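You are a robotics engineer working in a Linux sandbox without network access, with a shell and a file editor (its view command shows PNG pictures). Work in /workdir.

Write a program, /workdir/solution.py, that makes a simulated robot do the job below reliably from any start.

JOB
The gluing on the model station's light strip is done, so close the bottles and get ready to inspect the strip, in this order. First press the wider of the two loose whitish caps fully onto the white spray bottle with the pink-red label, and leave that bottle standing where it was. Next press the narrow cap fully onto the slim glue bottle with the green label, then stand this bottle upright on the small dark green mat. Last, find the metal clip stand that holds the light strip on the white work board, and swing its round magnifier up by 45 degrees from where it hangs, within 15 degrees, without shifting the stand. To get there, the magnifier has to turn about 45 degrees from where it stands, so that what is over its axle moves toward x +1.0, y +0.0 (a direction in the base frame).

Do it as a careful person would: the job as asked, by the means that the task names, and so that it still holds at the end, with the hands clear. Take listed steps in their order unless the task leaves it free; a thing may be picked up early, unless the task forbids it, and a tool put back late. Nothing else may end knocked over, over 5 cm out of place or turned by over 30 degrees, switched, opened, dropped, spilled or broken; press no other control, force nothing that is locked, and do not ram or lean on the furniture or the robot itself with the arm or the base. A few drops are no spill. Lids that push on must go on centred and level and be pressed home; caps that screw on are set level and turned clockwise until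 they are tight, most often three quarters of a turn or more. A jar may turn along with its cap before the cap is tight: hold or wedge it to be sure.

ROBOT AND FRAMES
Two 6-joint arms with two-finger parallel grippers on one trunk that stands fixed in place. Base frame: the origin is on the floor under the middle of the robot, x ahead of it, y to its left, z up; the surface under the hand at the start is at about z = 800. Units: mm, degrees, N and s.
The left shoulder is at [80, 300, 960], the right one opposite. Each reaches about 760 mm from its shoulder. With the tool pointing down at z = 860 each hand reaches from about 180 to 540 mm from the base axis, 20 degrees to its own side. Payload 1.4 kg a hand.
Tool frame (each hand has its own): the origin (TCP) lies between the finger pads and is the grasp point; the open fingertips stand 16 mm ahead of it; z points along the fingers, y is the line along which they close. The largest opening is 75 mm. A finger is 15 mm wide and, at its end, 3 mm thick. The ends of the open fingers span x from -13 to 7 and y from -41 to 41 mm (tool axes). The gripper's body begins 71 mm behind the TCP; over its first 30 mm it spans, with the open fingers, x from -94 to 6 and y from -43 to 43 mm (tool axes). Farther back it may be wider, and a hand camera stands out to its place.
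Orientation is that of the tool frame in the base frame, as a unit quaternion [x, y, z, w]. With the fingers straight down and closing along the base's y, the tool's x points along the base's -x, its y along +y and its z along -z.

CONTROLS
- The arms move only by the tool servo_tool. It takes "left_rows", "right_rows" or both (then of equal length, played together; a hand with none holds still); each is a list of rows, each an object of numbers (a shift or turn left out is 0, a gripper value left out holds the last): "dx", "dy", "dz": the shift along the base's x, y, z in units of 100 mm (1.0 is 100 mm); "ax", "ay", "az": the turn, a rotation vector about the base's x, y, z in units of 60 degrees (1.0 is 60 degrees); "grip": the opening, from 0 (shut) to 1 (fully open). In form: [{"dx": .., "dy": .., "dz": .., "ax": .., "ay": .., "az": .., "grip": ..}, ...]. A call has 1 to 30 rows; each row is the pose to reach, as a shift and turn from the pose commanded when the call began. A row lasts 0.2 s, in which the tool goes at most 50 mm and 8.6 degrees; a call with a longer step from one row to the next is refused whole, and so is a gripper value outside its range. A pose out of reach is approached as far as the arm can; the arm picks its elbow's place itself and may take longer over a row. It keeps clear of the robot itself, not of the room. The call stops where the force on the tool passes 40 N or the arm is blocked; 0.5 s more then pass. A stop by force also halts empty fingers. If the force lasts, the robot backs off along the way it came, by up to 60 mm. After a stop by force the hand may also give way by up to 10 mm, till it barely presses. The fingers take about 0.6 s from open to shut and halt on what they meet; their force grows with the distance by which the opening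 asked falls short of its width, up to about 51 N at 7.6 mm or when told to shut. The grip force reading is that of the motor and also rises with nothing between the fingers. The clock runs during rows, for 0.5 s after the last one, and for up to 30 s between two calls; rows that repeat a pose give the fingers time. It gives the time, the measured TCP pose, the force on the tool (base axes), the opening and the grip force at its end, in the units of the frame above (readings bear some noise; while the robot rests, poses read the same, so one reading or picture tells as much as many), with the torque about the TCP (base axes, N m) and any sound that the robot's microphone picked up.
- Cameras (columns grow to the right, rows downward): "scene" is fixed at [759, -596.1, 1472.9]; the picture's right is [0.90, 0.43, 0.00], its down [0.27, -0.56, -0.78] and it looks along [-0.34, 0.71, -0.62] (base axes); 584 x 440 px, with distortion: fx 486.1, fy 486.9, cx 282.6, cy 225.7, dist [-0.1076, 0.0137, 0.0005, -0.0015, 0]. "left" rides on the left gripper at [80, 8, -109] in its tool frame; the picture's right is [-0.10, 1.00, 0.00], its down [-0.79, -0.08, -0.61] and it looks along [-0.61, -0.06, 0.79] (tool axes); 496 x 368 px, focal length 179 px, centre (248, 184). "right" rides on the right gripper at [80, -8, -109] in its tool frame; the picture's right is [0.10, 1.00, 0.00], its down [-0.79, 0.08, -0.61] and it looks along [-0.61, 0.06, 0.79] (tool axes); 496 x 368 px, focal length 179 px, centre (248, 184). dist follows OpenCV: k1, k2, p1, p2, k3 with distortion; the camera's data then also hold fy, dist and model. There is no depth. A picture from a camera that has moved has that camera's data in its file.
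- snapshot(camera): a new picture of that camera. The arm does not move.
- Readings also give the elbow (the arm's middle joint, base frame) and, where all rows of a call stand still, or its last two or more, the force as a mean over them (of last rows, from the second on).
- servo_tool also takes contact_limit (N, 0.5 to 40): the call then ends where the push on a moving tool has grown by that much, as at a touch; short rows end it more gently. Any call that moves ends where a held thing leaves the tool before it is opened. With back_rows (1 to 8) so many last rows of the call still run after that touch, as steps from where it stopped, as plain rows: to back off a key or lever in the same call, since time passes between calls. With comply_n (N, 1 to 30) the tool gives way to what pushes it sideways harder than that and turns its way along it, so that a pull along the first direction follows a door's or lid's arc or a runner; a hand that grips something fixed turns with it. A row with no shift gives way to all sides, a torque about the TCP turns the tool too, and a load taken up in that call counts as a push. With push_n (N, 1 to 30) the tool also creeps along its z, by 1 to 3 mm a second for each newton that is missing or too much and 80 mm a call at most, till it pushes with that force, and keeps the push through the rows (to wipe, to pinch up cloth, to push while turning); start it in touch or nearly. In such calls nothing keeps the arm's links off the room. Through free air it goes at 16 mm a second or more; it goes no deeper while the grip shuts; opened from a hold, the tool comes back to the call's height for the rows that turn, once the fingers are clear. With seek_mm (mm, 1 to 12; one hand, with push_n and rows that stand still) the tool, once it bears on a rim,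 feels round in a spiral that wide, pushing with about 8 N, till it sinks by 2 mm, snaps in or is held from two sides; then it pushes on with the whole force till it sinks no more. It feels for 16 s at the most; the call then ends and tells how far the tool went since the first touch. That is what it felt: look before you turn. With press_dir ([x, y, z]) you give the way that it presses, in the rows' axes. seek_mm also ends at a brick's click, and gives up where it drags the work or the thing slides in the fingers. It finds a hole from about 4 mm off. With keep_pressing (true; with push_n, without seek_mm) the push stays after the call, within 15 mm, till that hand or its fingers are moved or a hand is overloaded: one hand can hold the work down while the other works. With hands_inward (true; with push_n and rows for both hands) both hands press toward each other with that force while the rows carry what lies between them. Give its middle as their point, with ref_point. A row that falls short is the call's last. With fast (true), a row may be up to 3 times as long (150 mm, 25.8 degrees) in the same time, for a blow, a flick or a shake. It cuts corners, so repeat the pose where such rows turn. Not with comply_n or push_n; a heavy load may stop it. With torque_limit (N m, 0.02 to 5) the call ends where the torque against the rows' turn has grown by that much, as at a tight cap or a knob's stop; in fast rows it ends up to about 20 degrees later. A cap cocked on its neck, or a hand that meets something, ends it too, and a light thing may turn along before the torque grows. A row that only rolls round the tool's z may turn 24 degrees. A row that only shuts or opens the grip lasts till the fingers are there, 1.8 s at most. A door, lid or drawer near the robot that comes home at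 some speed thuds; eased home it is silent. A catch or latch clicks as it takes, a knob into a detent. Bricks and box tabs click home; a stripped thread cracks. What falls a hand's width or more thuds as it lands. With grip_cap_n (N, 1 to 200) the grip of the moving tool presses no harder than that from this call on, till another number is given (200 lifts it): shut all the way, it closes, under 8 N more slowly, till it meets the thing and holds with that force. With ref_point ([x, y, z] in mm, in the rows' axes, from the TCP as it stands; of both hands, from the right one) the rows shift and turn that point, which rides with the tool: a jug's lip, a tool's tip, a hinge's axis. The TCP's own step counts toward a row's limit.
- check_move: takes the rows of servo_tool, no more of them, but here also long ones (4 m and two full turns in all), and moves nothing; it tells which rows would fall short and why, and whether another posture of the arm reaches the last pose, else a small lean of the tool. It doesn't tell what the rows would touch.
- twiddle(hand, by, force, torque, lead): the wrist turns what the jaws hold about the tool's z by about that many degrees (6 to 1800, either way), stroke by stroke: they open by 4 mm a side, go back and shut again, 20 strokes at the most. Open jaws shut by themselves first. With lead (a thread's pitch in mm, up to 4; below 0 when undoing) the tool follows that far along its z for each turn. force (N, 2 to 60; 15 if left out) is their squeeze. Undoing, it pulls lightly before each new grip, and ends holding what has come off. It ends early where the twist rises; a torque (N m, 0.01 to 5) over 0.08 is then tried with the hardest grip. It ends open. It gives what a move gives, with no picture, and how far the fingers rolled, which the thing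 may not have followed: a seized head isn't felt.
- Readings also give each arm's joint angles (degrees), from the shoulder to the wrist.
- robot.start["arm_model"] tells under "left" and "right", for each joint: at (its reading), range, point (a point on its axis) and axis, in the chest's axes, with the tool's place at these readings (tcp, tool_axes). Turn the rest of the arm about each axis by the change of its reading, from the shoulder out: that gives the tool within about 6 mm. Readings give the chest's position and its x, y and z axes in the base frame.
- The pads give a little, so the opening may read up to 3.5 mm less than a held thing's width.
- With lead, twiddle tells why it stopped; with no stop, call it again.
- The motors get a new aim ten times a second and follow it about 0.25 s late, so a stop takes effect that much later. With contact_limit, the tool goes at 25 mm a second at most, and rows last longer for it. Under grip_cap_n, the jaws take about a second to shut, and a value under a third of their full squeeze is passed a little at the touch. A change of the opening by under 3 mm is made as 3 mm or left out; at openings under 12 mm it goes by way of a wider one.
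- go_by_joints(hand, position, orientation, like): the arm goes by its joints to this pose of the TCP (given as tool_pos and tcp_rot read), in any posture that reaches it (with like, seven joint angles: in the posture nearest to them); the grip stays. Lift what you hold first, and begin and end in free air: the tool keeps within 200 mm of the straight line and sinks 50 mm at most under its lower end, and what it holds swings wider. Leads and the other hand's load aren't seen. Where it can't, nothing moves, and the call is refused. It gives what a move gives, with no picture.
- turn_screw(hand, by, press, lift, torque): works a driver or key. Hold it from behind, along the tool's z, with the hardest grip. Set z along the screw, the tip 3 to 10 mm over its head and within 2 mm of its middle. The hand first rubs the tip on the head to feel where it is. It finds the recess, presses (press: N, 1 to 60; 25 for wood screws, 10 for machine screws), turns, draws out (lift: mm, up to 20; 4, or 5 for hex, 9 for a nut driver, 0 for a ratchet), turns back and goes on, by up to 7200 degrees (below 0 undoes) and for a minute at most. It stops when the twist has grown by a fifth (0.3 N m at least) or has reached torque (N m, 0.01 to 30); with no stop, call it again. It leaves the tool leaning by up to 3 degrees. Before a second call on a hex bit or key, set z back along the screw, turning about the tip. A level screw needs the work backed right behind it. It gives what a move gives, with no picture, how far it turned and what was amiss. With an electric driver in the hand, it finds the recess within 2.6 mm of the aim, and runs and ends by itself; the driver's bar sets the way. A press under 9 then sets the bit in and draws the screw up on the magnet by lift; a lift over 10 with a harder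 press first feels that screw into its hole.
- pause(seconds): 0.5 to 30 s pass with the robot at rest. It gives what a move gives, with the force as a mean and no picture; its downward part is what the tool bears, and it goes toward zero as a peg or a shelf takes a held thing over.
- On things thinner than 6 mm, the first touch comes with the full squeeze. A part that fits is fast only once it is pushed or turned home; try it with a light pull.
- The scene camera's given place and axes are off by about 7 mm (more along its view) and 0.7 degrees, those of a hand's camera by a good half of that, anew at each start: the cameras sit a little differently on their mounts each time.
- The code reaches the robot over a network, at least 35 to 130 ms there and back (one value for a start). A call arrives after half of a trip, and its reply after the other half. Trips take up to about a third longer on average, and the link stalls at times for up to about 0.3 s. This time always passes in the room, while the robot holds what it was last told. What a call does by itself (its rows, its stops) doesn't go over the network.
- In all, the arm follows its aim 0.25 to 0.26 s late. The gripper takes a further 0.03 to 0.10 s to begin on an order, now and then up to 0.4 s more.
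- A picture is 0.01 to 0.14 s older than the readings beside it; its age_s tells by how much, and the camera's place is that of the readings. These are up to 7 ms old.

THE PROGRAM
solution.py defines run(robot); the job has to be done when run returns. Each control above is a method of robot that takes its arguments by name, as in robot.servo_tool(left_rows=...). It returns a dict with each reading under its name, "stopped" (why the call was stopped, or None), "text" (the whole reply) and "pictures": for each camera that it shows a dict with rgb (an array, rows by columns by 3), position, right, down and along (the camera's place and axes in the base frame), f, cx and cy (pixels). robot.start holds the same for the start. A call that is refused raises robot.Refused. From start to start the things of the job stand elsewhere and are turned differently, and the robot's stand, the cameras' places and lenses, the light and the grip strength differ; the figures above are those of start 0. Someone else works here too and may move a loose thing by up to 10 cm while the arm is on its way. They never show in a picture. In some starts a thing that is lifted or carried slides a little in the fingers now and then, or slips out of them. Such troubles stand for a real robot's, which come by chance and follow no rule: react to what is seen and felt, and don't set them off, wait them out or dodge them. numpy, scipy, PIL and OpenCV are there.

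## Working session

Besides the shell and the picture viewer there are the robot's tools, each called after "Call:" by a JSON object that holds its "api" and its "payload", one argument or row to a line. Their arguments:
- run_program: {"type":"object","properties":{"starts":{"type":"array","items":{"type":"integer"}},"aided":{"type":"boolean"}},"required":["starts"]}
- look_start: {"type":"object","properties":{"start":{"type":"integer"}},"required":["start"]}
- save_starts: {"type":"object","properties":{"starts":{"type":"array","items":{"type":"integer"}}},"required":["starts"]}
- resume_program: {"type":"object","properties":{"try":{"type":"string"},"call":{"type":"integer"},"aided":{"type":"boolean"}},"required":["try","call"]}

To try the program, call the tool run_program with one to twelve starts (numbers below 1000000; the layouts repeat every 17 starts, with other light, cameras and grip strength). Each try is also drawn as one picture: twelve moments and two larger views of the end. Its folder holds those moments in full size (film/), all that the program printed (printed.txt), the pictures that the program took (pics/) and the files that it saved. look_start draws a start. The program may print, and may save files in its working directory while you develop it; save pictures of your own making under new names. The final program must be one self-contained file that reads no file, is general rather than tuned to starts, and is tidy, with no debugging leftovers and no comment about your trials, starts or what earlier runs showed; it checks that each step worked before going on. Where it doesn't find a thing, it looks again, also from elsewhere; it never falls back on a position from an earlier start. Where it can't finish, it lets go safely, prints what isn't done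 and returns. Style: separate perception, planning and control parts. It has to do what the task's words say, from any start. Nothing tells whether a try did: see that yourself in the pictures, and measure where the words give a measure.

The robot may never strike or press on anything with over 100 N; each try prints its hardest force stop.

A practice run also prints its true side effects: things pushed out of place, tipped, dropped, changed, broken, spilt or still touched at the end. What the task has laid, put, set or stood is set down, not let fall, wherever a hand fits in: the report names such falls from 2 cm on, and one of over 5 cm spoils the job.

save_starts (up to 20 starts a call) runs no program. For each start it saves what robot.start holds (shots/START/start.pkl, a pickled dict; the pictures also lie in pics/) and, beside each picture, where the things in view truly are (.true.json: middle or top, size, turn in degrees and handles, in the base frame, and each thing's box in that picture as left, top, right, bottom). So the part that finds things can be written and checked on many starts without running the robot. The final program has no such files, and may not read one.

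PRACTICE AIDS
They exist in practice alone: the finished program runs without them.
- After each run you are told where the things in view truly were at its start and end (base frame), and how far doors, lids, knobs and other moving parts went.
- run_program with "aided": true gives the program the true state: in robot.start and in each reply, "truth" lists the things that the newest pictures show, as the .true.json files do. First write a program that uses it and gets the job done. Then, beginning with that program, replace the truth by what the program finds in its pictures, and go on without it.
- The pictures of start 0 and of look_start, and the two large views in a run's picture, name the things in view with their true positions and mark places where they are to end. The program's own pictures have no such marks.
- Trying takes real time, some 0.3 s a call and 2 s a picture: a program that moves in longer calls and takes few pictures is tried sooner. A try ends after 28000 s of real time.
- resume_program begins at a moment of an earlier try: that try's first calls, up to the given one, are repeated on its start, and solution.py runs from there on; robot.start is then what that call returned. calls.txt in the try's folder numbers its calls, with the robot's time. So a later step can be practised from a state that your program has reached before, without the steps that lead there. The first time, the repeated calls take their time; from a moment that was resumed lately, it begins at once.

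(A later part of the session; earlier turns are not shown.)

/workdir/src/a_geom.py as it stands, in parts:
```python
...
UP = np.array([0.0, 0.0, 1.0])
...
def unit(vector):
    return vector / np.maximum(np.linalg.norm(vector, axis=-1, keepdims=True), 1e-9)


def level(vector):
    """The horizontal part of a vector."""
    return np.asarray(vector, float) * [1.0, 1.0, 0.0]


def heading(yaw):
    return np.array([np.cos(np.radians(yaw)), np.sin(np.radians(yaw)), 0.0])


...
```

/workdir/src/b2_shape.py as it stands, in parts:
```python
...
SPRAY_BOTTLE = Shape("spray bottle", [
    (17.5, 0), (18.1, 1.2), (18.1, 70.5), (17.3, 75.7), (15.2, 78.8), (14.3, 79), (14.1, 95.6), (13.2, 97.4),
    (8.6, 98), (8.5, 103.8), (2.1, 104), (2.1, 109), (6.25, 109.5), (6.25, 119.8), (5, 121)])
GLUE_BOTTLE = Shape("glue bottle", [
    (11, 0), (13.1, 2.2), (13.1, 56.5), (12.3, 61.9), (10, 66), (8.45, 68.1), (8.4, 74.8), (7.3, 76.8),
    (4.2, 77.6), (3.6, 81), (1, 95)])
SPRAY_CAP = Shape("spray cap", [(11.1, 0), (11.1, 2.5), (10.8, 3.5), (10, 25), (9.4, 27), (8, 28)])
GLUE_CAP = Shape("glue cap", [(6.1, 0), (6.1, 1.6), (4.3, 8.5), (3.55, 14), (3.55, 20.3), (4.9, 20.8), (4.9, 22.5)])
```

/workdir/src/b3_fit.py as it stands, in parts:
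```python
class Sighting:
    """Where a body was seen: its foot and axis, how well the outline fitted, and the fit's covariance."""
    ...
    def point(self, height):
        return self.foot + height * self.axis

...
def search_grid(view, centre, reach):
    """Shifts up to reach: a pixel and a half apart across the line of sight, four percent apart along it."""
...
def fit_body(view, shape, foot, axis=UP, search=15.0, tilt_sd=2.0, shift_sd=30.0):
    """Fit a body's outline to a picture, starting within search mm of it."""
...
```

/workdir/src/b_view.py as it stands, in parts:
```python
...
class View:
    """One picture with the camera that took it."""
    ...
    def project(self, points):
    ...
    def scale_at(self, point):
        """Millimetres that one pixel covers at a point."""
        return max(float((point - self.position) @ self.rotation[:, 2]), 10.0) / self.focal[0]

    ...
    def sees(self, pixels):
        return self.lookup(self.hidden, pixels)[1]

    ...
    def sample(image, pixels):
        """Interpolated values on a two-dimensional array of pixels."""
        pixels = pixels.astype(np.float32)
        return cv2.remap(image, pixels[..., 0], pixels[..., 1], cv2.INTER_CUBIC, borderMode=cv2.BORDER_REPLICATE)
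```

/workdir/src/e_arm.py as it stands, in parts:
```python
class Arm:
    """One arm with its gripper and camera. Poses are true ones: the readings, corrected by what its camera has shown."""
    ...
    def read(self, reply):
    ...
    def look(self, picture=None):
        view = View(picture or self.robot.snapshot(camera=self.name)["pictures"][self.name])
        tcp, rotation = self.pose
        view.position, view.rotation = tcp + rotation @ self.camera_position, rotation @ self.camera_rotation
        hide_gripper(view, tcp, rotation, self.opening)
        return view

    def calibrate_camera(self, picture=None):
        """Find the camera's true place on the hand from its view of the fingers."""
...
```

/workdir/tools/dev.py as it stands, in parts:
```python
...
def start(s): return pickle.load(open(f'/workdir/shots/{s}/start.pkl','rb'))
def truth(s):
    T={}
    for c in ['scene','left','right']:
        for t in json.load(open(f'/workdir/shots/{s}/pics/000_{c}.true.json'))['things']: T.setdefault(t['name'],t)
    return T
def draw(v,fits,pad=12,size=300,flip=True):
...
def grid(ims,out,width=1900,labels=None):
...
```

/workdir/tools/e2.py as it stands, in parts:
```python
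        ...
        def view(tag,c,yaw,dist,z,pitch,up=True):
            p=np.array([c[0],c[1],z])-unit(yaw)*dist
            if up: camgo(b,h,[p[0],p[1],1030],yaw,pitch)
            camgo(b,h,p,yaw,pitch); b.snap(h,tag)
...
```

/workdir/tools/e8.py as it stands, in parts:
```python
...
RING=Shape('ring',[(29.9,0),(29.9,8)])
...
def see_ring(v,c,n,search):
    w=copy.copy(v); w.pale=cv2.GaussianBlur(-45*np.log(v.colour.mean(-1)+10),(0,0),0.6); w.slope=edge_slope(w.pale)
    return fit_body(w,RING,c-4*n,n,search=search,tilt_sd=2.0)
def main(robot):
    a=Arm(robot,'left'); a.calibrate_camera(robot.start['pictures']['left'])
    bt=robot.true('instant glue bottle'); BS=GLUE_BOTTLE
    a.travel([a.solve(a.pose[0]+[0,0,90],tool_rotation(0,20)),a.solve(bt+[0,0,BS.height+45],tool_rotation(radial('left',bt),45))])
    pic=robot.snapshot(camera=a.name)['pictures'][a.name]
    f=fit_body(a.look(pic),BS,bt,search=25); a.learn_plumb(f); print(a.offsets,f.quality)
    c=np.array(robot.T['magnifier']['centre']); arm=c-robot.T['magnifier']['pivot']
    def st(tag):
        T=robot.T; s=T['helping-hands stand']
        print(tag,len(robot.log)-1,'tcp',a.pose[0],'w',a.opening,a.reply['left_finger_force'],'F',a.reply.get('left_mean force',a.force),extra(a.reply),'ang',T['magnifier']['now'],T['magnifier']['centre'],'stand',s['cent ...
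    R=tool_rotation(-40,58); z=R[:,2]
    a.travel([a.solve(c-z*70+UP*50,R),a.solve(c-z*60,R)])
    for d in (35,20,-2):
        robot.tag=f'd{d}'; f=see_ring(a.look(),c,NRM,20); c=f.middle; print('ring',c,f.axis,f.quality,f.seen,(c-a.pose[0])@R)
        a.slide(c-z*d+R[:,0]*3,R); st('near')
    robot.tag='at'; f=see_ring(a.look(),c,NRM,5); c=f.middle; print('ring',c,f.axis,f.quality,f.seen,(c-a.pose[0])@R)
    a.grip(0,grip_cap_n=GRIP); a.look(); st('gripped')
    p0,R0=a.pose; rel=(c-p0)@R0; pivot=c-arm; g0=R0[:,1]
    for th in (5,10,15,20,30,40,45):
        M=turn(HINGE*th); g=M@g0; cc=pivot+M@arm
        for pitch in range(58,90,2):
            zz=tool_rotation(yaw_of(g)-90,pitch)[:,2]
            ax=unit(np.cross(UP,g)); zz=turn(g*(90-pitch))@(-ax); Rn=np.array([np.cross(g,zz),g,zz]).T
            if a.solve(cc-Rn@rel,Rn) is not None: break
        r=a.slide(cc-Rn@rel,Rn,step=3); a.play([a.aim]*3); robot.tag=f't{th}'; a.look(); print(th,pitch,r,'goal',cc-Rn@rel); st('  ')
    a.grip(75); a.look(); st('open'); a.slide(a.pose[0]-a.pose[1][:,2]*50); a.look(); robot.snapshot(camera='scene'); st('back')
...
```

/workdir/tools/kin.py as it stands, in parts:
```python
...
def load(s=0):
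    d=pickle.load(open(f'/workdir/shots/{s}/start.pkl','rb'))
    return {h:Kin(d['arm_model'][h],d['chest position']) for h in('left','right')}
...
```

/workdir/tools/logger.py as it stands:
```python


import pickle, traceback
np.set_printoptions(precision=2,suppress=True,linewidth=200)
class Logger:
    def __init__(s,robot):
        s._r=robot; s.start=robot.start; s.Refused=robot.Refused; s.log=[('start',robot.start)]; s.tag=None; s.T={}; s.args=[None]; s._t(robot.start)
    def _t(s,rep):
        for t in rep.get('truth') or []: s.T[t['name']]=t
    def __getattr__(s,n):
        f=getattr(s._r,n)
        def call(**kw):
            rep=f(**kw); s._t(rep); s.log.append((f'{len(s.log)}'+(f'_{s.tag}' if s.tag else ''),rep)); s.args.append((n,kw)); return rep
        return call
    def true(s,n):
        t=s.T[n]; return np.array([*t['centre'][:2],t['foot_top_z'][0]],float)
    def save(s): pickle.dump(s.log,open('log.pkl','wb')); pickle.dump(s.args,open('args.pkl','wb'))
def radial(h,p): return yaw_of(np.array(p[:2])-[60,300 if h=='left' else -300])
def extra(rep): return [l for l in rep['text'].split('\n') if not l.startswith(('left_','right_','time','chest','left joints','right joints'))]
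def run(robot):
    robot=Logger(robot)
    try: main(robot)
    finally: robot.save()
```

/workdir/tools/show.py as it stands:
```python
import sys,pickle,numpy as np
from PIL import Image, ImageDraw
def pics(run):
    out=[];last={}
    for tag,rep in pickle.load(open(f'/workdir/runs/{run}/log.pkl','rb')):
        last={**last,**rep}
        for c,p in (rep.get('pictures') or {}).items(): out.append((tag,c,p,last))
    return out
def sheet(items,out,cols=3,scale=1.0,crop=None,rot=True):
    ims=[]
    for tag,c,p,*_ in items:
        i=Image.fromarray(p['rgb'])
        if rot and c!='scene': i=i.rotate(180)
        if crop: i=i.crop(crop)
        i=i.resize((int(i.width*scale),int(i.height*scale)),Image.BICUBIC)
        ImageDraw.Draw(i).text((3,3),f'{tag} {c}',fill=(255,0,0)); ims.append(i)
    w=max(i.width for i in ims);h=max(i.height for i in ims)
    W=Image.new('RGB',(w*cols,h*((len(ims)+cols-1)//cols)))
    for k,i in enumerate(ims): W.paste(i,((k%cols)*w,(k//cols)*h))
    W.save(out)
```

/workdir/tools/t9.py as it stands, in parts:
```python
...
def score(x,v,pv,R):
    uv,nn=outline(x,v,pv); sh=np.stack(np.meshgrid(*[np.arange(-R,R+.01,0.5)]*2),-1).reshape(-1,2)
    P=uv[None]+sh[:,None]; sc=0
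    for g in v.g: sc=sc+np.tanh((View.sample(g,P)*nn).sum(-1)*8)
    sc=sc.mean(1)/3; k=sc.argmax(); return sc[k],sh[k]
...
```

View /workdir/view/a.png

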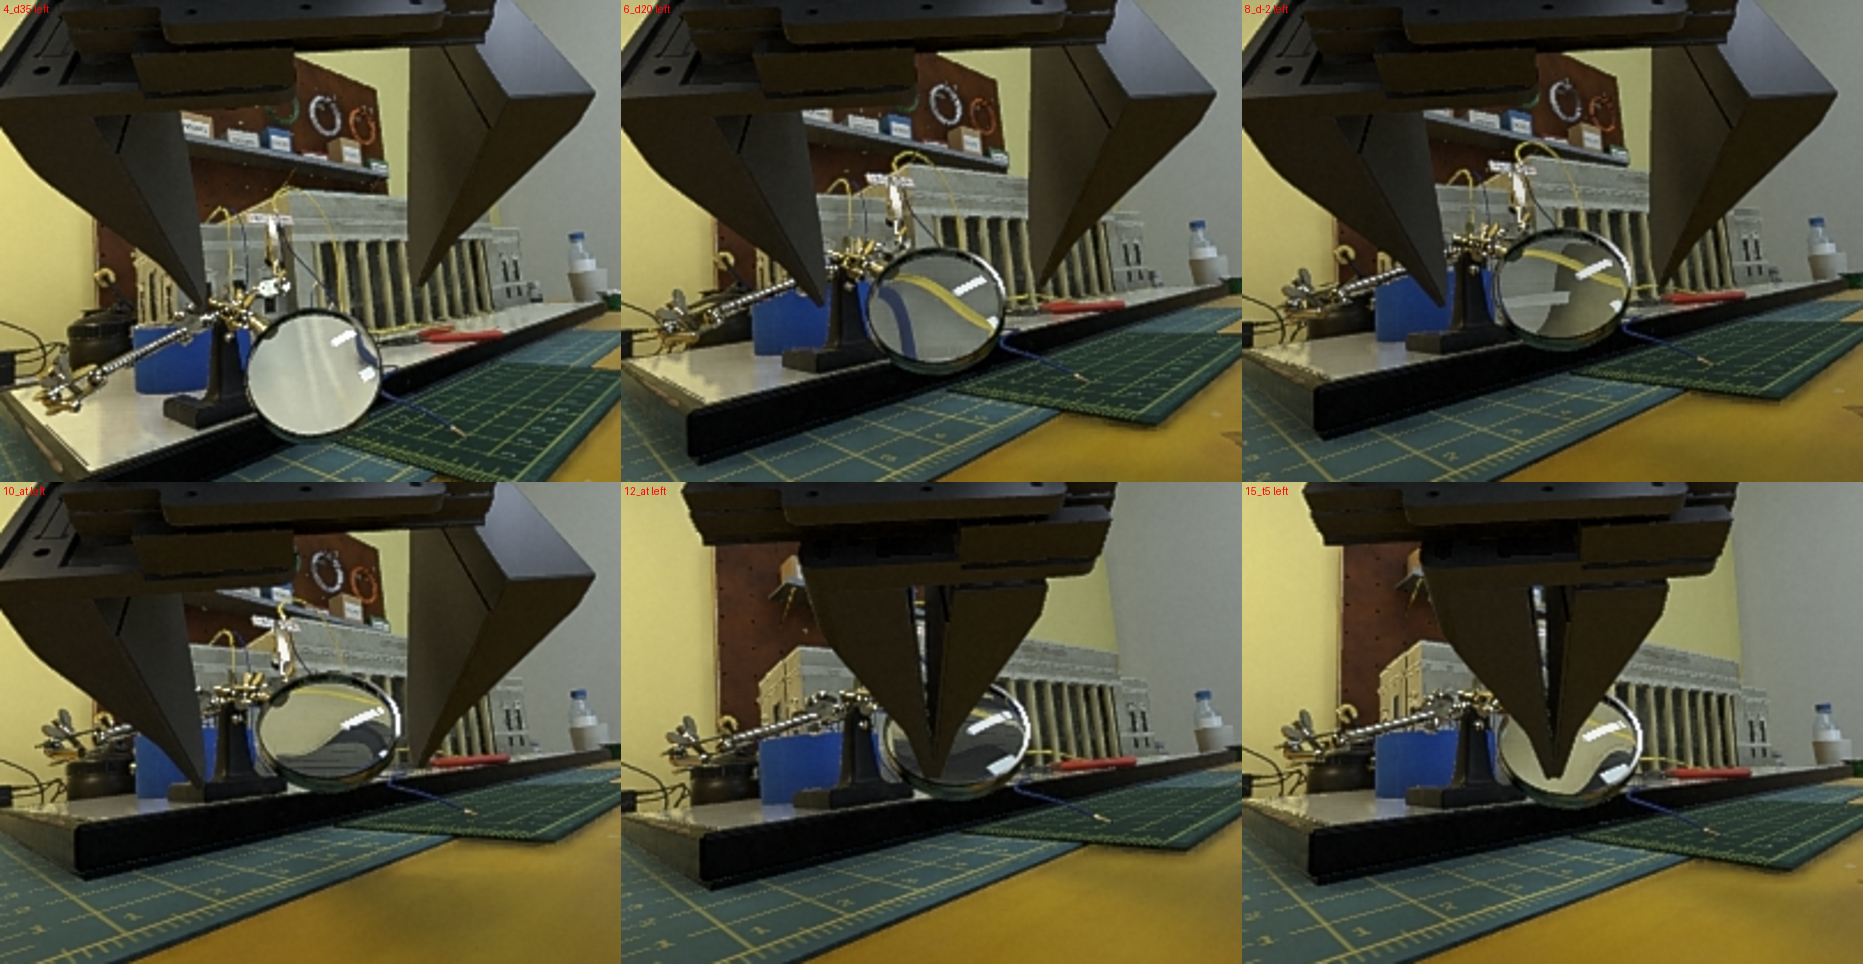

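```bash
cd /workdir; cat > src/b5_ring.py <<'EOF'


RING_RADIUS = 29.0
RING_NORMAL = heading(140) * np.cos(np.radians(35)) + UP * np.sin(np.radians(35))
RING_ARM = np.array([-69.0, 3.0, -25.0])  # from the hinge to the middle of the ring as it hangs
HINGE_AXIS = np.array([0.0, 1.0, 0.0])


def line_field(view, blur):
    """At each pixel, the doubled direction across lines and edges of either sign, scaled by how distinct they are."""
    tones = cv2.GaussianBlur(np.log(view.colour + 20), (0, 0), 0.6)
    gx, gy = cv2.Sobel(tones, cv2.CV_32F, 1, 0) / 8, cv2.Sobel(tones, cv2.CV_32F, 0, 1) / 8
    tensor = np.dstack([(gx * gx - gy * gy).mean(-1), (2 * gx * gy).mean(-1), (gx * gx + gy * gy).mean(-1)])
    tensor = cv2.GaussianBlur(tensor, (0, 0), blur)
    return tensor[..., :2] / (tensor[..., 2:] + 0.03 ** 2) * (view.hidden == 0)[..., None]


def ring_scores(view, field, centres, normal, count=48):
    """For each centre, how well lines in the picture follow the magnifier's ring."""
    first = unit(np.cross(normal, UP))
    around = np.linspace(0, 2 * np.pi, count, endpoint=False)[:, None]
    circle = RING_RADIUS * (np.cos(around) * first + np.sin(around) * np.cross(normal, first))
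    scores = []
    for batch in np.array_split(centres, 1 + len(centres) // 5000):
        pixels = view.project(batch[:, None] + circle)
        along = unit(np.roll(pixels, 1, 1) - np.roll(pixels, -1, 1))
        across = np.stack([along[..., 1] ** 2 - along[..., 0] ** 2, -2 * along[..., 0] * along[..., 1]], -1)
        visible = view.sees(pixels)
        agreement = (view.sample(field, np.clip(pixels, -9, 999)) * across).sum(-1) * visible
        scores.append(agreement.sum(1) / np.maximum(visible.sum(1), 0.8 * count))
    return np.concatenate(scores)


def fit_ring(view, centre, normal, search):
    """The ring's centre near a guess, and its score."""
    field = line_field(view, 1.0)
    centres = centre + search_grid(view, centre, search)
    centre = centres[ring_scores(view, field, centres, normal).argmax()]
    centres = centre + search_grid(view, centre, 20 * view.scale_at(centre)) / 4
    scores = ring_scores(view, field, centres, normal, 96)
    weights = np.maximum(scores - 0.9 * scores.max(), 0) + 1e-9
    return weights @ centres / weights.sum(), float(scores.max())
EOF
cat > tools/t10.py <<'EOF'
from dev import *
import time
log=pickle.load(open('runs/010_start0/log.pkl','rb'))
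class R: start=log[0][1]
a=Arm(R,'left'); a.calibrate_camera(R.start['pictures']['left']); a.offsets[3:]=[-0.76,1.08,-1.09]
ims=[]
def ringdraw(v,c,n):
    f=Sighting(None,[0,0,0]); e=unit(np.cross(n,UP)); t=np.linspace(0,2*np.pi,40)[:,None]; f.uv=v.project(c+RING_RADIUS*(np.cos(t)*e+np.sin(t)*np.cross(n,e))); f.w=np.ones(40); return draw(v,[f],size=260)
for tag,c,p,last in pics('010_start0')[3:]:
    if c!='left': continue
    a.read(last); v=a.look(p); t=time.time(); cc,q=fit_ring(v,np.array([669,135,856.]),RING_NORMAL,30); print(tag,v.position,cc,'%.2f'%q,'%.1fs'%(time.time()-t)); ims.append(ringdraw(v,cc,RING_NORMAL))
for tag,c,p,last in pics('003_start0'):
    if tag.startswith('mg') and c=='left':
        a.read(last); v=a.look(p); cc,q=fit_ring(v,np.array([669,135,856.]),RING_NORMAL,30); print(tag,v.position,cc,'%.2f'%q); ims.append(ringdraw(v,cc,RING_NORMAL))
grid(ims,'view/a.png')
EOF
python tools/t10.py
```

```text
2 [355.69 185.91 967.25] [677.93 138.27 843.31] 0.58 0.1s
4_d35 [529.42 262.08 887.26] [672.34 137.09 850.3 ] 0.90 0.2s
6_d20 [537.26 259.93 858.34] [676.23 133.1  850.29] 0.85 0.2s
8_d-2 [540.1  265.19 849.29] [678.34 134.57 850.79] 0.84 0.2s
10_at [547.66 261.87 835.58] [672.41 136.86 851.98] 0.81 0.2s
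12_at [550.51 261.9  838.03] [667.62 142.4  851.2 ] 0.66 0.2s
15_t5 [547.58 262.42 842.69] [673.36 138.8  851.89] 0.77 0.2s
18_t10 [545.66 262.25 848.19] [673.33 138.92 852.51] 0.82 0.2s
21_t15 [543.44 260.89 855.08] [673.58 138.43 852.57] 0.80 0.2s
24_t20 [542.71 258.84 863.02] [672.92 139.48 852.27] 0.84 0.2s
27_t30 [539.81 254.34 874.02] [676.83 136.09 849.68] 0.91 0.2s
30_t40 [538.86 246.93 886.37] [676.69 136.8  849.59] 0.88 0.2s
33_t45 [540.02 243.52 891.31] [673.13 139.06 850.47] 0.85 0.2s
35_t45 [539.46 242.72 892.02] [672.97 139.64 850.14] 0.87 0.2s
37_t45 [508.68 274.65 912.23] [673.55 138.55 849.55] 0.83 0.2s
mg1 [477.21 119.35 987.43] [658.66 138.11 856.37] 0.66
mg2 [520.91 183.9  966.59] [662.65 140.59 854.54] 0.75
mg3 [522.27 189.51 965.38] [663.73 143.62 853.74] 0.78
mg4 [522.03 188.98 971.76] [662.88 143.37 852.55] 0.80
```

View /workdir/view/a.png

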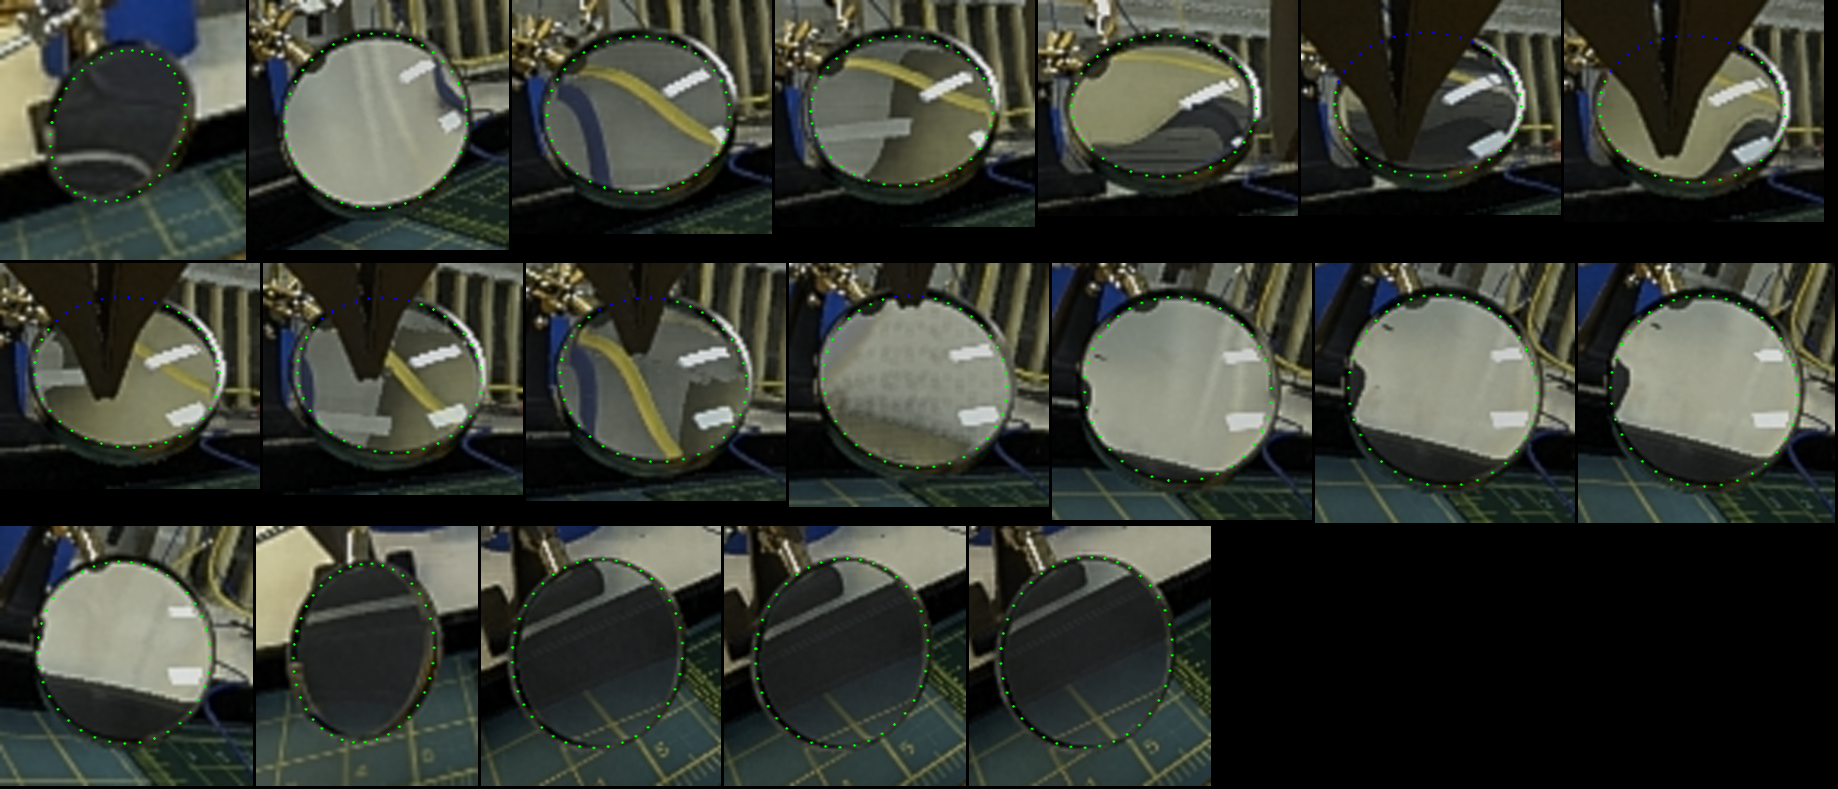

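```bash
cd /workdir; sed -i 's/RING_RADIUS = 29.0/RING_RADIUS = 28.4/' src/b5_ring.py; python - <<'EOF'
s=open('tools/e8.py').read()
a=s.index('    w=copy.copy'); b=s.index('def main')
s=s[:a]+"    cc,q=fit_ring(v,c+3*n,n,search); return Sighting(RING,cc-7*n,n,q)\n"+s[b:]
open('tools/e8.py','w').write(s)
EOF
cat src/*.py tools/logger.py tools/e8.py > solution.py
```

```text
(no output)
```

Call:
{"api": "run_program", "payload": {
  "starts": [0],
  "aided": true
}}

```text
start 0: the program ran to its end; ended at 41 s after 38 calls; force stops 0; side effects: none; picture: runs/011_start0/film.png
truly, at the start (base frame, mm): glue activator bottle middle [414.0, -14.0, 852.0], turned -167.0 degrees; instant glue bottle middle [475.0, 125.0, 847.0], turned 54.0 degrees; small craft mat middle [654.0, -22.0, 803.0], turned -90.0 degrees; magnifier middle [669.0, 135.0, 856.0], turned to -0.2 degrees (shut -5.0, open 95.0); glue cap middle [490.0, 230.0, 811.0], turned -90.0 degrees; spray cap middle [500.0, -110.0, 814.0], turned -90.0 degrees; activator spray button middle [414.0, -14.0, 915.0], slid to -0.0 (shut 0.0, open 5.0); notched model roof middle [670.0, 400.0, 810.0], turned -84.0 degrees; spare-clamp wing nut middle [739.0, 219.0, 863.0], turned to -0.0 degrees (shut -180.0, open 90.0); model entrance steps middle [630.0, 560.0, 806.0], turned -86.0 degrees; magnifier wing nut middle [725.0, 131.0, 886.0], turned to 0.0 degrees (shut -180.0, open 90.0); model wall panel middle [510.0, -650.0, 801.0], turned -90.0 degrees; stand cross bar middle [750.0, 147.0, 876.0], turned to -0.0 degrees (shut -60.0, open 60.0); helping-hands stand middle [750.0, 136.0, 851.0], turned -91.0 degrees; green circuit board middle [725.0, 502.0, 801.0], turned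 -98.0 degrees; pliers handle middle [744.0, -114.0, 828.0], turned to 34.0 degrees (shut 0.0, open 50.0)
truly, at the end (base frame, mm): glue activator bottle middle [414.0, -14.0, 852.0], turned -167.0 degrees; instant glue bottle middle [475.0, 125.0, 847.0], turned 54.0 degrees; small craft mat middle [654.0, -22.0, 803.0], turned -90.0 degrees; magnifier middle [667.0, 131.0, 893.0], turned to 30.0 degrees (shut -5.0, open 95.0); magnifier wing nut middle [731.0, 130.0, 892.0], turned to 0.0 degrees (shut -180.0, open 90.0); stand cross bar middle [750.0, 147.0, 876.0], turned to 0.8 degrees (shut -60.0, open 60.0); spare clamp pin middle [726.0, 218.0, 851.0], turned to -0.0 degrees (shut -50.0, open 50.0); spare-clamp wing nut middle [737.0, 218.0, 863.0], turned to -0.0 degrees (shut -180.0, open 90.0); helping-hands stand middle [751.0, 136.0, 851.0], turned -90.0 degrees; clip arm middle [768.0, 77.0, 921.0], turned to -0.1 degrees (shut -60.0, open 60.0); crocodile clip middle [777.0, 75.0, 927.0], turned to -0.1 degrees (shut 0.0, open 26.0); wired light strip middle [780.0, 69.0, 947.0], turned -94.0 degrees; glue cap middle [490.0, 230.0, 811.0], turned -90.0 degrees; blue strip lead middle [758.0, 13.0, 846.0]; spray cap middle [500.0, -110.0, 814.0], turned -90.0 degrees; masking tape roll middle [856.0, 98.0, 848.0], turned -132.0 degrees
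truly, parts that move: magnifier turns from -5 (shut) to 95 (open) degrees: -0.2 at the start, -0.2 to 34.3 on the way, 30 at the end; activator spray button slides from 0 (shut) to 5 (open) mm: -0 at the start, -0 to -0 on the way, -0 at the end; spare-clamp wing nut turns from -180 (shut) to 90 (open) degrees: -0 at the start, -0 to -0 on the way, -0 at the end; magnifier wing nut turns from -180 (shut) to 90 (open) degrees: 0 at the start, 0 to 0 on the way, 0 at the end; stand cross bar turns from -60 (shut) to 60 (open) degrees: -0 at the start, -0 to 0.9 on the way, 0.8 at the end; pliers handle turns from 0 (shut) to 50 (open) degrees: 34 at the start, 34 to 34 on the way, 34 at the end; clip wing nut turns from -180 (shut) to 90 (open) degrees: 0 at the start, 0 to 0 on the way, 0 at the end; clip arm turns from -60 (shut) to 60 (open) degrees: -0 at the start, -0.1 to -0 on the way, -0.1 at the end
 1.08 -1.09] 0.9175529077345915
ring [671.89 137.52 849.14] [-0.63  0.53  0.57] 0.8974609484770165 0.0 [12.85  0.61 69.47]
near 5 tcp [649.42 157.98 867.68] w 75.0 0.1 F [-9.6  2.   1.2] [] ang -0.2 [669.0, 135.0, 856.0] stand [750.0, 136.0, 851.0] -91.0 0 -0.0
ring [675.41 133.98 848.73] [-0.63  0.53  0.57] 0.8619431387691662 0.0 [-2.65 -1.68 40.01]
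near 7 tcp [661.35 146.43 857.99] w 75.0 0.1 F [-6.4  1.2  0.4] [] ang -0.2 [669.0, 135.0, 856.0] stand [750.0, 136.0, 851.0] -91.0 0 -0.0
ring [675.25 134.42 849.3 ] [-0.63  0.53  0.57] 0.8663107271515061 0.0 [-2.36 -0.26 20.18]
near 9 tcp [675.77 134.88 847.54] w 75.0 0.1 F [-12.5   3.4   0.9] [] ang -0.2 [669.0, 135.0, 856.0] stand [750.0, 136.0, 851.0] -91.0 0 -0.0
ring [677.69 131.81 849.46] [-0.63  0.53  0.57] 0.8616480160384125 0.0 [-3.46 -1.11  1.9 ]
gripped 12 tcp [675.37 135.18 847.23] w 59.7 6.3 F [-4.82, 0.97, 0.74] [] ang -0.2 [670.0, 135.0, 856.0] stand [750.0, 136.0, 851.0] -92.0 0 -0.0
5 58 None goal [673.37 135.16 853.28]
   15 tcp [674.49 138.18 850.3 ] w 59.7 6.4 F [-0.27, -0.01, -2.3] [] ang 1.3 [668.0, 135.0, 858.0] stand [750.0, 136.0, 852.0] -92.0 1 0.0
10 58 None goal [671.9  135.11 859.49]
   18 tcp [672.74 138.96 854.3 ] w 59.7 6.4 F [2.45, -0.45, -2.53] [] ang 3.5 [667.0, 136.0, 862.0] stand [749.0, 138.0, 853.0] -91.0 3 0.1
15 58 None goal [670.97 135.02 865.8 ]
   21 tcp [671.18 139.33 859.92] w 59.7 5.9 F [-1.71, -0.16, -2.17] [] ang 7.8 [665.0, 137.0, 867.0] stand [749.0, 138.0, 853.0] -91.0 4 0.3
20 58 None goal [670.58 134.9  872.17]
   24 tcp [669.8  138.8  865.86] w 59.7 6.3 F [-2.35, -0.06, -1.74] [] ang 12.4 [664.0, 136.0, 873.0] stand [749.0, 138.0, 853.0] -91.0 4 0.5
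30 58 None goal [671.47 134.55 884.87]
   27 tcp [669.1  138.04 877.62] w 59.7 6.8 F [-3.22, 0.1, -2.28] [] ang 21.2 [664.0, 136.0, 885.0] stand [749.0, 138.0, 853.0] -90.0 5 0.8
40 58 None goal [674.54 134.05 897.21]
   30 tcp [674.36 136.39 894.54] w 59.7 6.4 F [-6.03, 0.09, -1.4] [] ang 30.6 [670.0, 135.0, 902.0] stand [750.0, 137.0, 853.0] -91.0 4 0.9
45 58 None goal [676.87 133.75 903.12]
   33 tcp [676.43 135.27 899.73] w 59.7 5.7 F [0.3, -0.56, -1.47] [] ang 34.3 [671.0, 134.0, 907.0] stand [751.0, 137.0, 854.0] -90.0 4 0.8
open 35 tcp [677.53 134.75 902.14] w 74.6 0.0 F [-1.17, -0.17, -1.66] [] ang 30.0 [667.0, 131.0, 893.0] stand [751.0, 136.0, 851.0] -90.0 0 0.8
back 38 tcp [647.06 166.1  921.67] w 74.6 0.1 F [ 7.6 -0.8  0.2] [] ang 30.0 [667.0, 131.0, 893.0] stand [751.0, 136.0, 851.0] -90.0 0 0.8
```

```bash
cd /workdir; cat > tools/t11.py <<'EOF'
from dev import *
log=pickle.load(open('runs/009_start0/log.pkl','rb'))
class R: start=log[0][1]
A={h:Arm(R,h) for h in('left','right')}
for h,a in A.items(): a.calibrate_camera(R.start['pictures'][h])
A['left'].offsets[3:]=[-0.76,1.33,-0.8]; A['right'].offsets[3:]=[-2.7,-.56,.33]
ims=[]
for tag,c,p,last in pics('009_start0')[3:]:
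    n=int(tag.split('_')[0])
    if n not in(56,57,113,114,52,109,23,80,26,83,12,69): continue
    a=A[c]; a.read(last); v=a.look(p)
    BS,CS,bt,seat,ct=(SPRAY_BOTTLE,SPRAY_CAP,[420,-14,798],98,[514,-105,793]) if n<58 else (GLUE_BOTTLE,GLUE_CAP,[477,127,798],77,[494,234,796])
    if n in(12,69):
        C=fit_body(v,CS,ct,search=6,tilt_sd=.5); ims.append(draw(v,[C],size=400)); continue
    B=fit_body(v,BS,bt,search=20); g=B.point(seat+{23:28,80:21,26:20,83:11}.get(n,0)); C=fit_body(v,CS,g,search=3,tilt_sd=.5)
    s=unit(C.middle-v.position); d=C.foot-B.point(seat); u=unit(level(s))
    print(tag,c,'B',B.foot,'%.2f'%B.quality,'C q %.2f'%C.quality,'fwd %.1f side %.1f up %.1f'%(d@u,d@np.cross(UP,u),d[2]),'along sight %.1f of %.0f'%(d@s,np.linalg.norm(C.middle-v.position)),np.sqrt(np.diag(C.covariance))[:3])
    ims.append(draw(v,[B,C],size=560))
grid(ims,'view/a.png')
T=truth(0); print(T['spray cap'],T['glue cap'],T['glue activator bottle'],T['instant glue bottle'],sep='\n')
print([k for k in log[45][1]], log[44][1].get('heard'),log[45][1].get('heard'))
EOF
python tools/t11.py
```

```text
23_h4 right B [423.46 -14.61 797.91] 0.70 C q 0.64 fwd -0.6 side 0.5 up 27.7 along sight -12.9 of 132 [0.66 0.6  0.45]
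26_h14 right B [424.51 -15.92 797.96] 0.69 C q 0.70 fwd 1.7 side 0.4 up 19.8 along sight -6.9 of 132 [0.67 0.59 0.43]
52_eased right B [424.53 -15.16 797.39] 0.57 C q 0.39 fwd 8.9 side -0.6 up -4.2 along sight 9.8 of 137 [0.82 0.8  0.49]
56_end right B [422.11 -17.86 803.03] 0.54 C q 0.46 fwd 9.0 side 0.3 up -12.5 along sight 14.8 of 160 [1.26 1.15 1.19]
57_end left B [421.47  -7.68 797.82] 0.65 C q 0.49 fwd -15.7 side 1.0 up 3.6 along sight -16.0 of 244 [2.69 2.31 1.38]
80_h4 left B [477.82 129.78 798.09] 0.93 C q 0.80 fwd 0.7 side 0.2 up 20.7 along sight -8.4 of 148 [1.4  0.7  0.78]
83_h12 left B [478.66 130.6  797.63] 0.82 C q 0.86 fwd -0.3 side 0.6 up 12.1 along sight -5.5 of 145 [1.35 0.66 0.73]
109_eased left B [478.02 130.62 797.59] 0.80 C q 0.53 fwd 9.0 side -0.2 up -3.5 along sight 9.7 of 155 [2.75 1.34 1.28]
113_end left B [477.15 131.15 799.49] 0.83 C q 0.67 fwd 4.8 side 0.2 up -4.0 along sight 6.2 of 170 [1.98 0.94 1.6 ]
114_end right B [485.21 123.81 794.96] 0.48 C q 0.60 fwd -31.6 side -0.6 up 9.8 along sight -33.0 of 222 [3.31 3.24 1.74]
{'name': 'spray cap', 'centre': [500.0, -110.0, 814.0], 'size': [22.0, 22.0, 28.0], 'yaw': -90.0, 'tilt': 0, 'foot_top_z': [800.0, 828.0], 'box': [259, 317, 272, 336]}
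{'name': 'glue cap', 'centre': [490.0, 230.0, 811.0], 'size': [12.0, 11.0, 23.0], 'yaw': -90.0, 'tilt': 0, 'foot_top_z': [800.0, 823.0], 'box': [328, 212, 334, 223]}
{'name': 'glue activator bottle', 'centre': [414.0, -14.0, 852.0], 'size': [36.0, 36.0, 104.0], 'yaw': -167.0, 'tilt': 0, 'foot_top_z': [800.0, 904.0], 'box': [238, 237, 258, 286]}
{'name': 'instant glue bottle', 'centre': [475.0, 125.0, 847.0], 'size': [26.0, 26.0, 95.0], 'yaw': 54.0, 'tilt': 0, 'foot_top_z': [800.0, 895.0], 'box': [300, 211, 313, 251]}
['stopped', 'text', 'time', 'left_tool_pos', 'left_tcp_rot', 'left_wrist_force', 'left_mean force', 'left_torque', 'left_gripper_width', 'left_finger_force', 'left_joint angles', 'left_elbow', 'right_tool_pos', 'right_tcp_rot', 'right_wrist_force', 'right_mean force', 'right_torque', 'right_gripper_width', 'right_finger_force', 'right_joint angles', 'right_elbow', "right joints allow a turn about the tool's z of", 'chest position', 'chest axes', 'truth', 'pictures'] snap None
```

View /workdir/view/a.png

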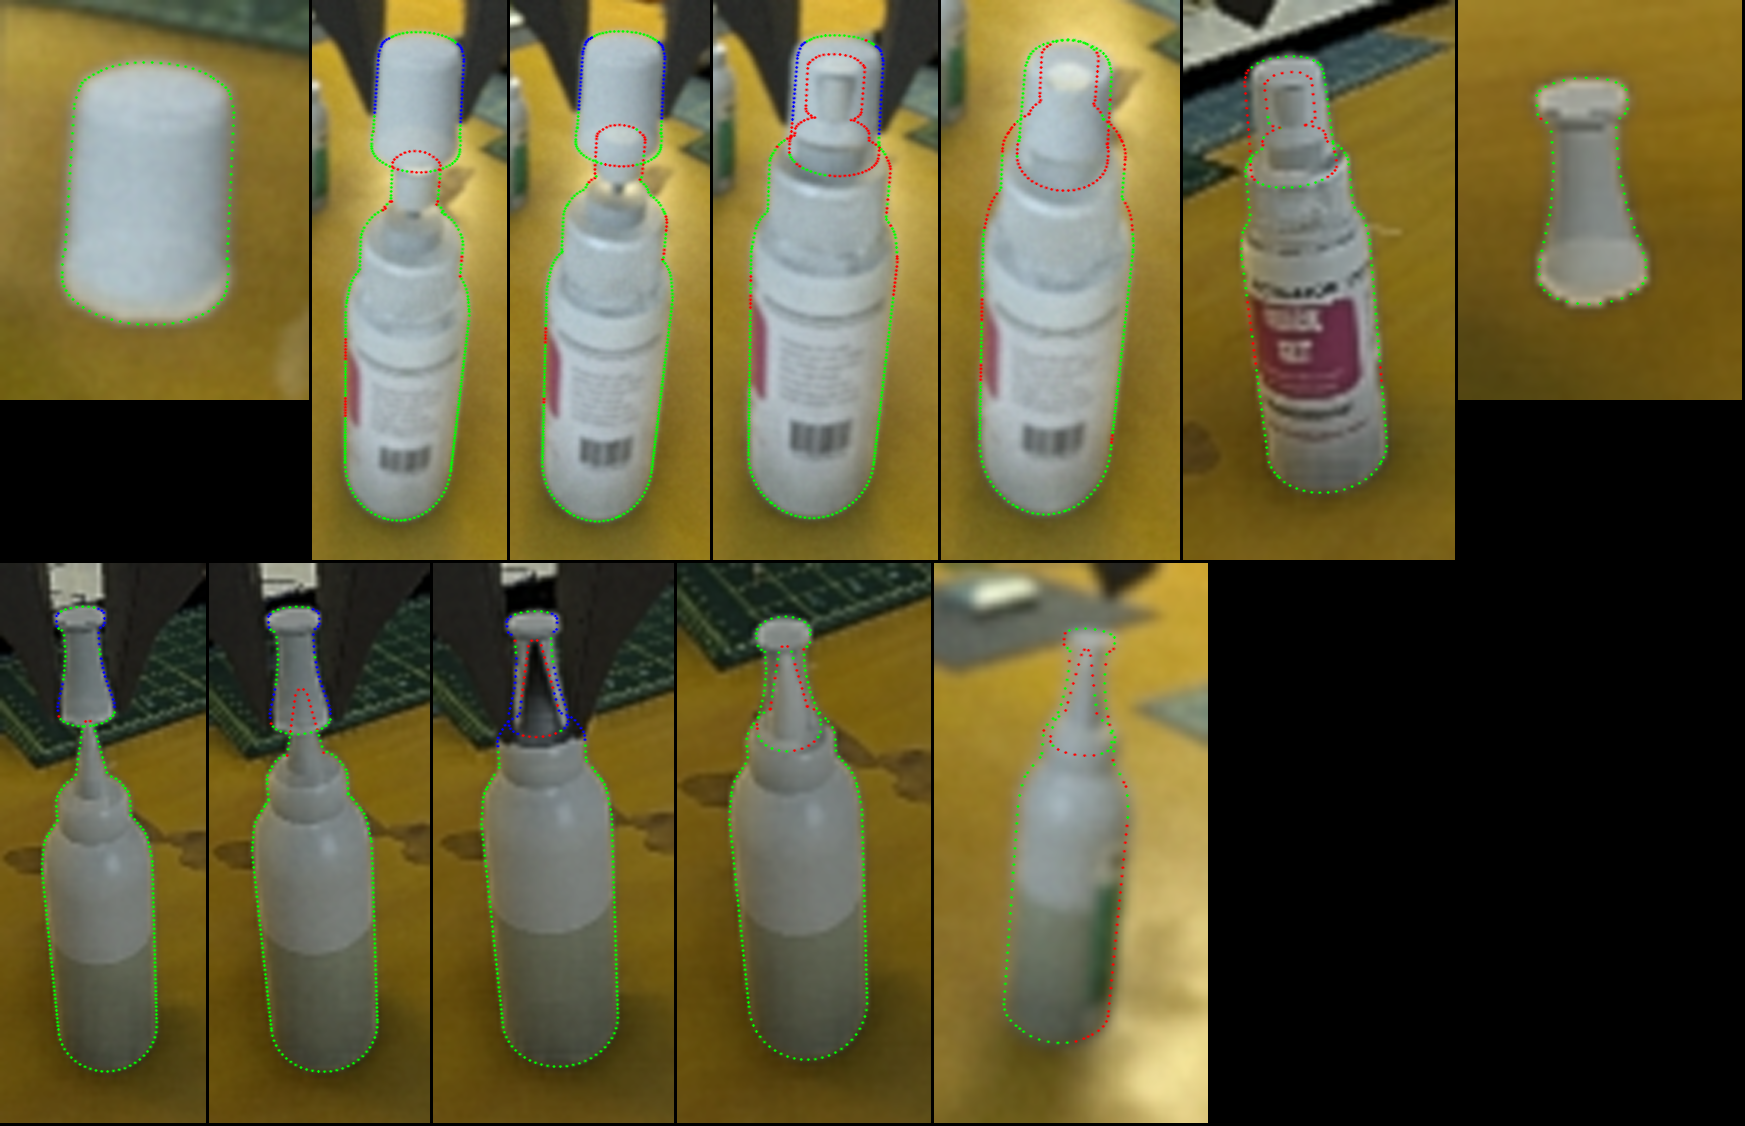

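```bash
cd /workdir; cat > tools/t12.py <<'EOF'
from dev import *
ims=[]
for s in range(17):
    S=start(s);T=truth(s); m=np.array([*T['small craft mat']['centre'][:2],804.])
    for c in('scene','right','left'):
        v=View(S['pictures'][c])
        def col(dx,dy,r=14):
            g=np.stack(np.meshgrid(np.arange(-r,r,2.),np.arange(-r,r,2.)),-1); P=m+np.dstack([g+[dx,dy],np.zeros(g.shape[:2])]); uv=v.project(P)
            if not v.sees(uv).all(): return np.full(3,np.nan)
            return np.median(v.sample(v.colour,uv).reshape(-1,3),0)
        f=lambda x:'[%3.0f %3.0f %3.0f]'%tuple(x)
        if c=='scene' or s%4==0: print(s,c,'mat',f(col(-15,0)),f(col(-15,-70)),'blue',f(col(15,215,10)),'table',f(col(-100,0)))
    v=View(S['pictures']['scene']); g=np.stack(np.meshgrid(np.arange(450,-450,-3.),np.arange(850,200,-3.)),-1)[...,::-1]; P=np.dstack([g,np.full(g.shape[:2],804.)])
    ims.append(v.sample(v.rgb,v.project(P)))
grid(ims,'view/a.png',labels=range(17))
EOF
python tools/t12.py 2>&1 | grep -v Warn
```

```text
0 scene mat [ 41  57  48] [ 40  55  47] blue [ 76  95  92] table [146 118  33]
0 right mat [ 52  58  61] [ 26  26  22] blue [175 146  48] table [177 158  88]
0 left mat [ 34  55  43] [ 35  56  41] blue [ 69  93  90] table [155 128  36]
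1 scene mat [ 47  61  57] [ 49  62  58] blue [ 72  93  92] table [155 132  73]
2 scene mat [ 41  53  48] [ 43  55  47] blue [ 84  91  76] table [141 112  49]
3 scene mat [ 36  52  46] [ 33  49  43] blue [ 77  98  96] table [127  97  30]
4 scene mat [ 44  59  52] [ 42  57  49] blue [ 78  97  97] table [146 111  38]
4 right mat [ 68  68  65] [ 38  47  37] blue [196 155  42] table [ 40  42  43]
4 left mat [ 45  62  48] [ 51  65  47] blue [ 56  58  58] table [157 122  37]
5 scene mat [ 45  61  55] [ 45  60  57] blue [ 82 102  96] table [154 128  67]
6 scene mat [ 33  48  40] [ 24  40  34] blue [ 70  91  87] table [130 101  28]
7 scene mat [ 46  58  45] [ 46  58  44] blue [ 81  76  53] table [154 117  33]
8 scene mat [ 48  60  54] [ 46  57  52] blue [ 74  90  84] table [158 127  64]
8 right mat [ 81  83  58] [ 46  46  42] blue [107 115  80] table [202 164  75]
8 left mat [ 28  47  38] [nan nan nan] blue [ 25  20  10] table [nan nan nan]
9 scene mat [ 38  54  48] [ 39  54  50] blue [ 70  89  80] table [141 114  39]
10 scene mat [ 42  56  51] [ 44  59  53] blue [ 85 102  91] table [145 116  53]
11 scene mat [ 38  54  44] [ 32  49  44] blue [ 69  92  94] table [134 108  42]
12 scene mat [ 51  68  66] [ 44  60  58] blue [ 91 116 114] table [151 123  50]
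12 right mat [134 130 107] [ 70  76  55] blue [nan nan nan] table [181 147  54]
12 left mat [ 30  50  39] [ 41  60  46] blue [ 32  25  11] table [146 115  32]
13 scene mat [ 38  55  46] [ 39  55  49] blue [ 73  94  88] table [145 118  34]
14 scene mat [ 40  54  47] [ 36  52  43] blue [ 71  92  93] table [120  96  47]
15 scene mat [ 39  58  52] [ 39  59  51] blue [ 75 100  98] table [135 119  73]
16 scene mat [ 33  50  42] [ 29  47  40] blue [ 72  96  92] table [136 108  34]
16 right mat [ 63  65  61] [ 33  39  28] blue [101 116 103] table [ 41  45  45]
16 left mat [ 41  62  46] [ 38  57  42] blue [ 56  60  58] table [143 114  36]
```

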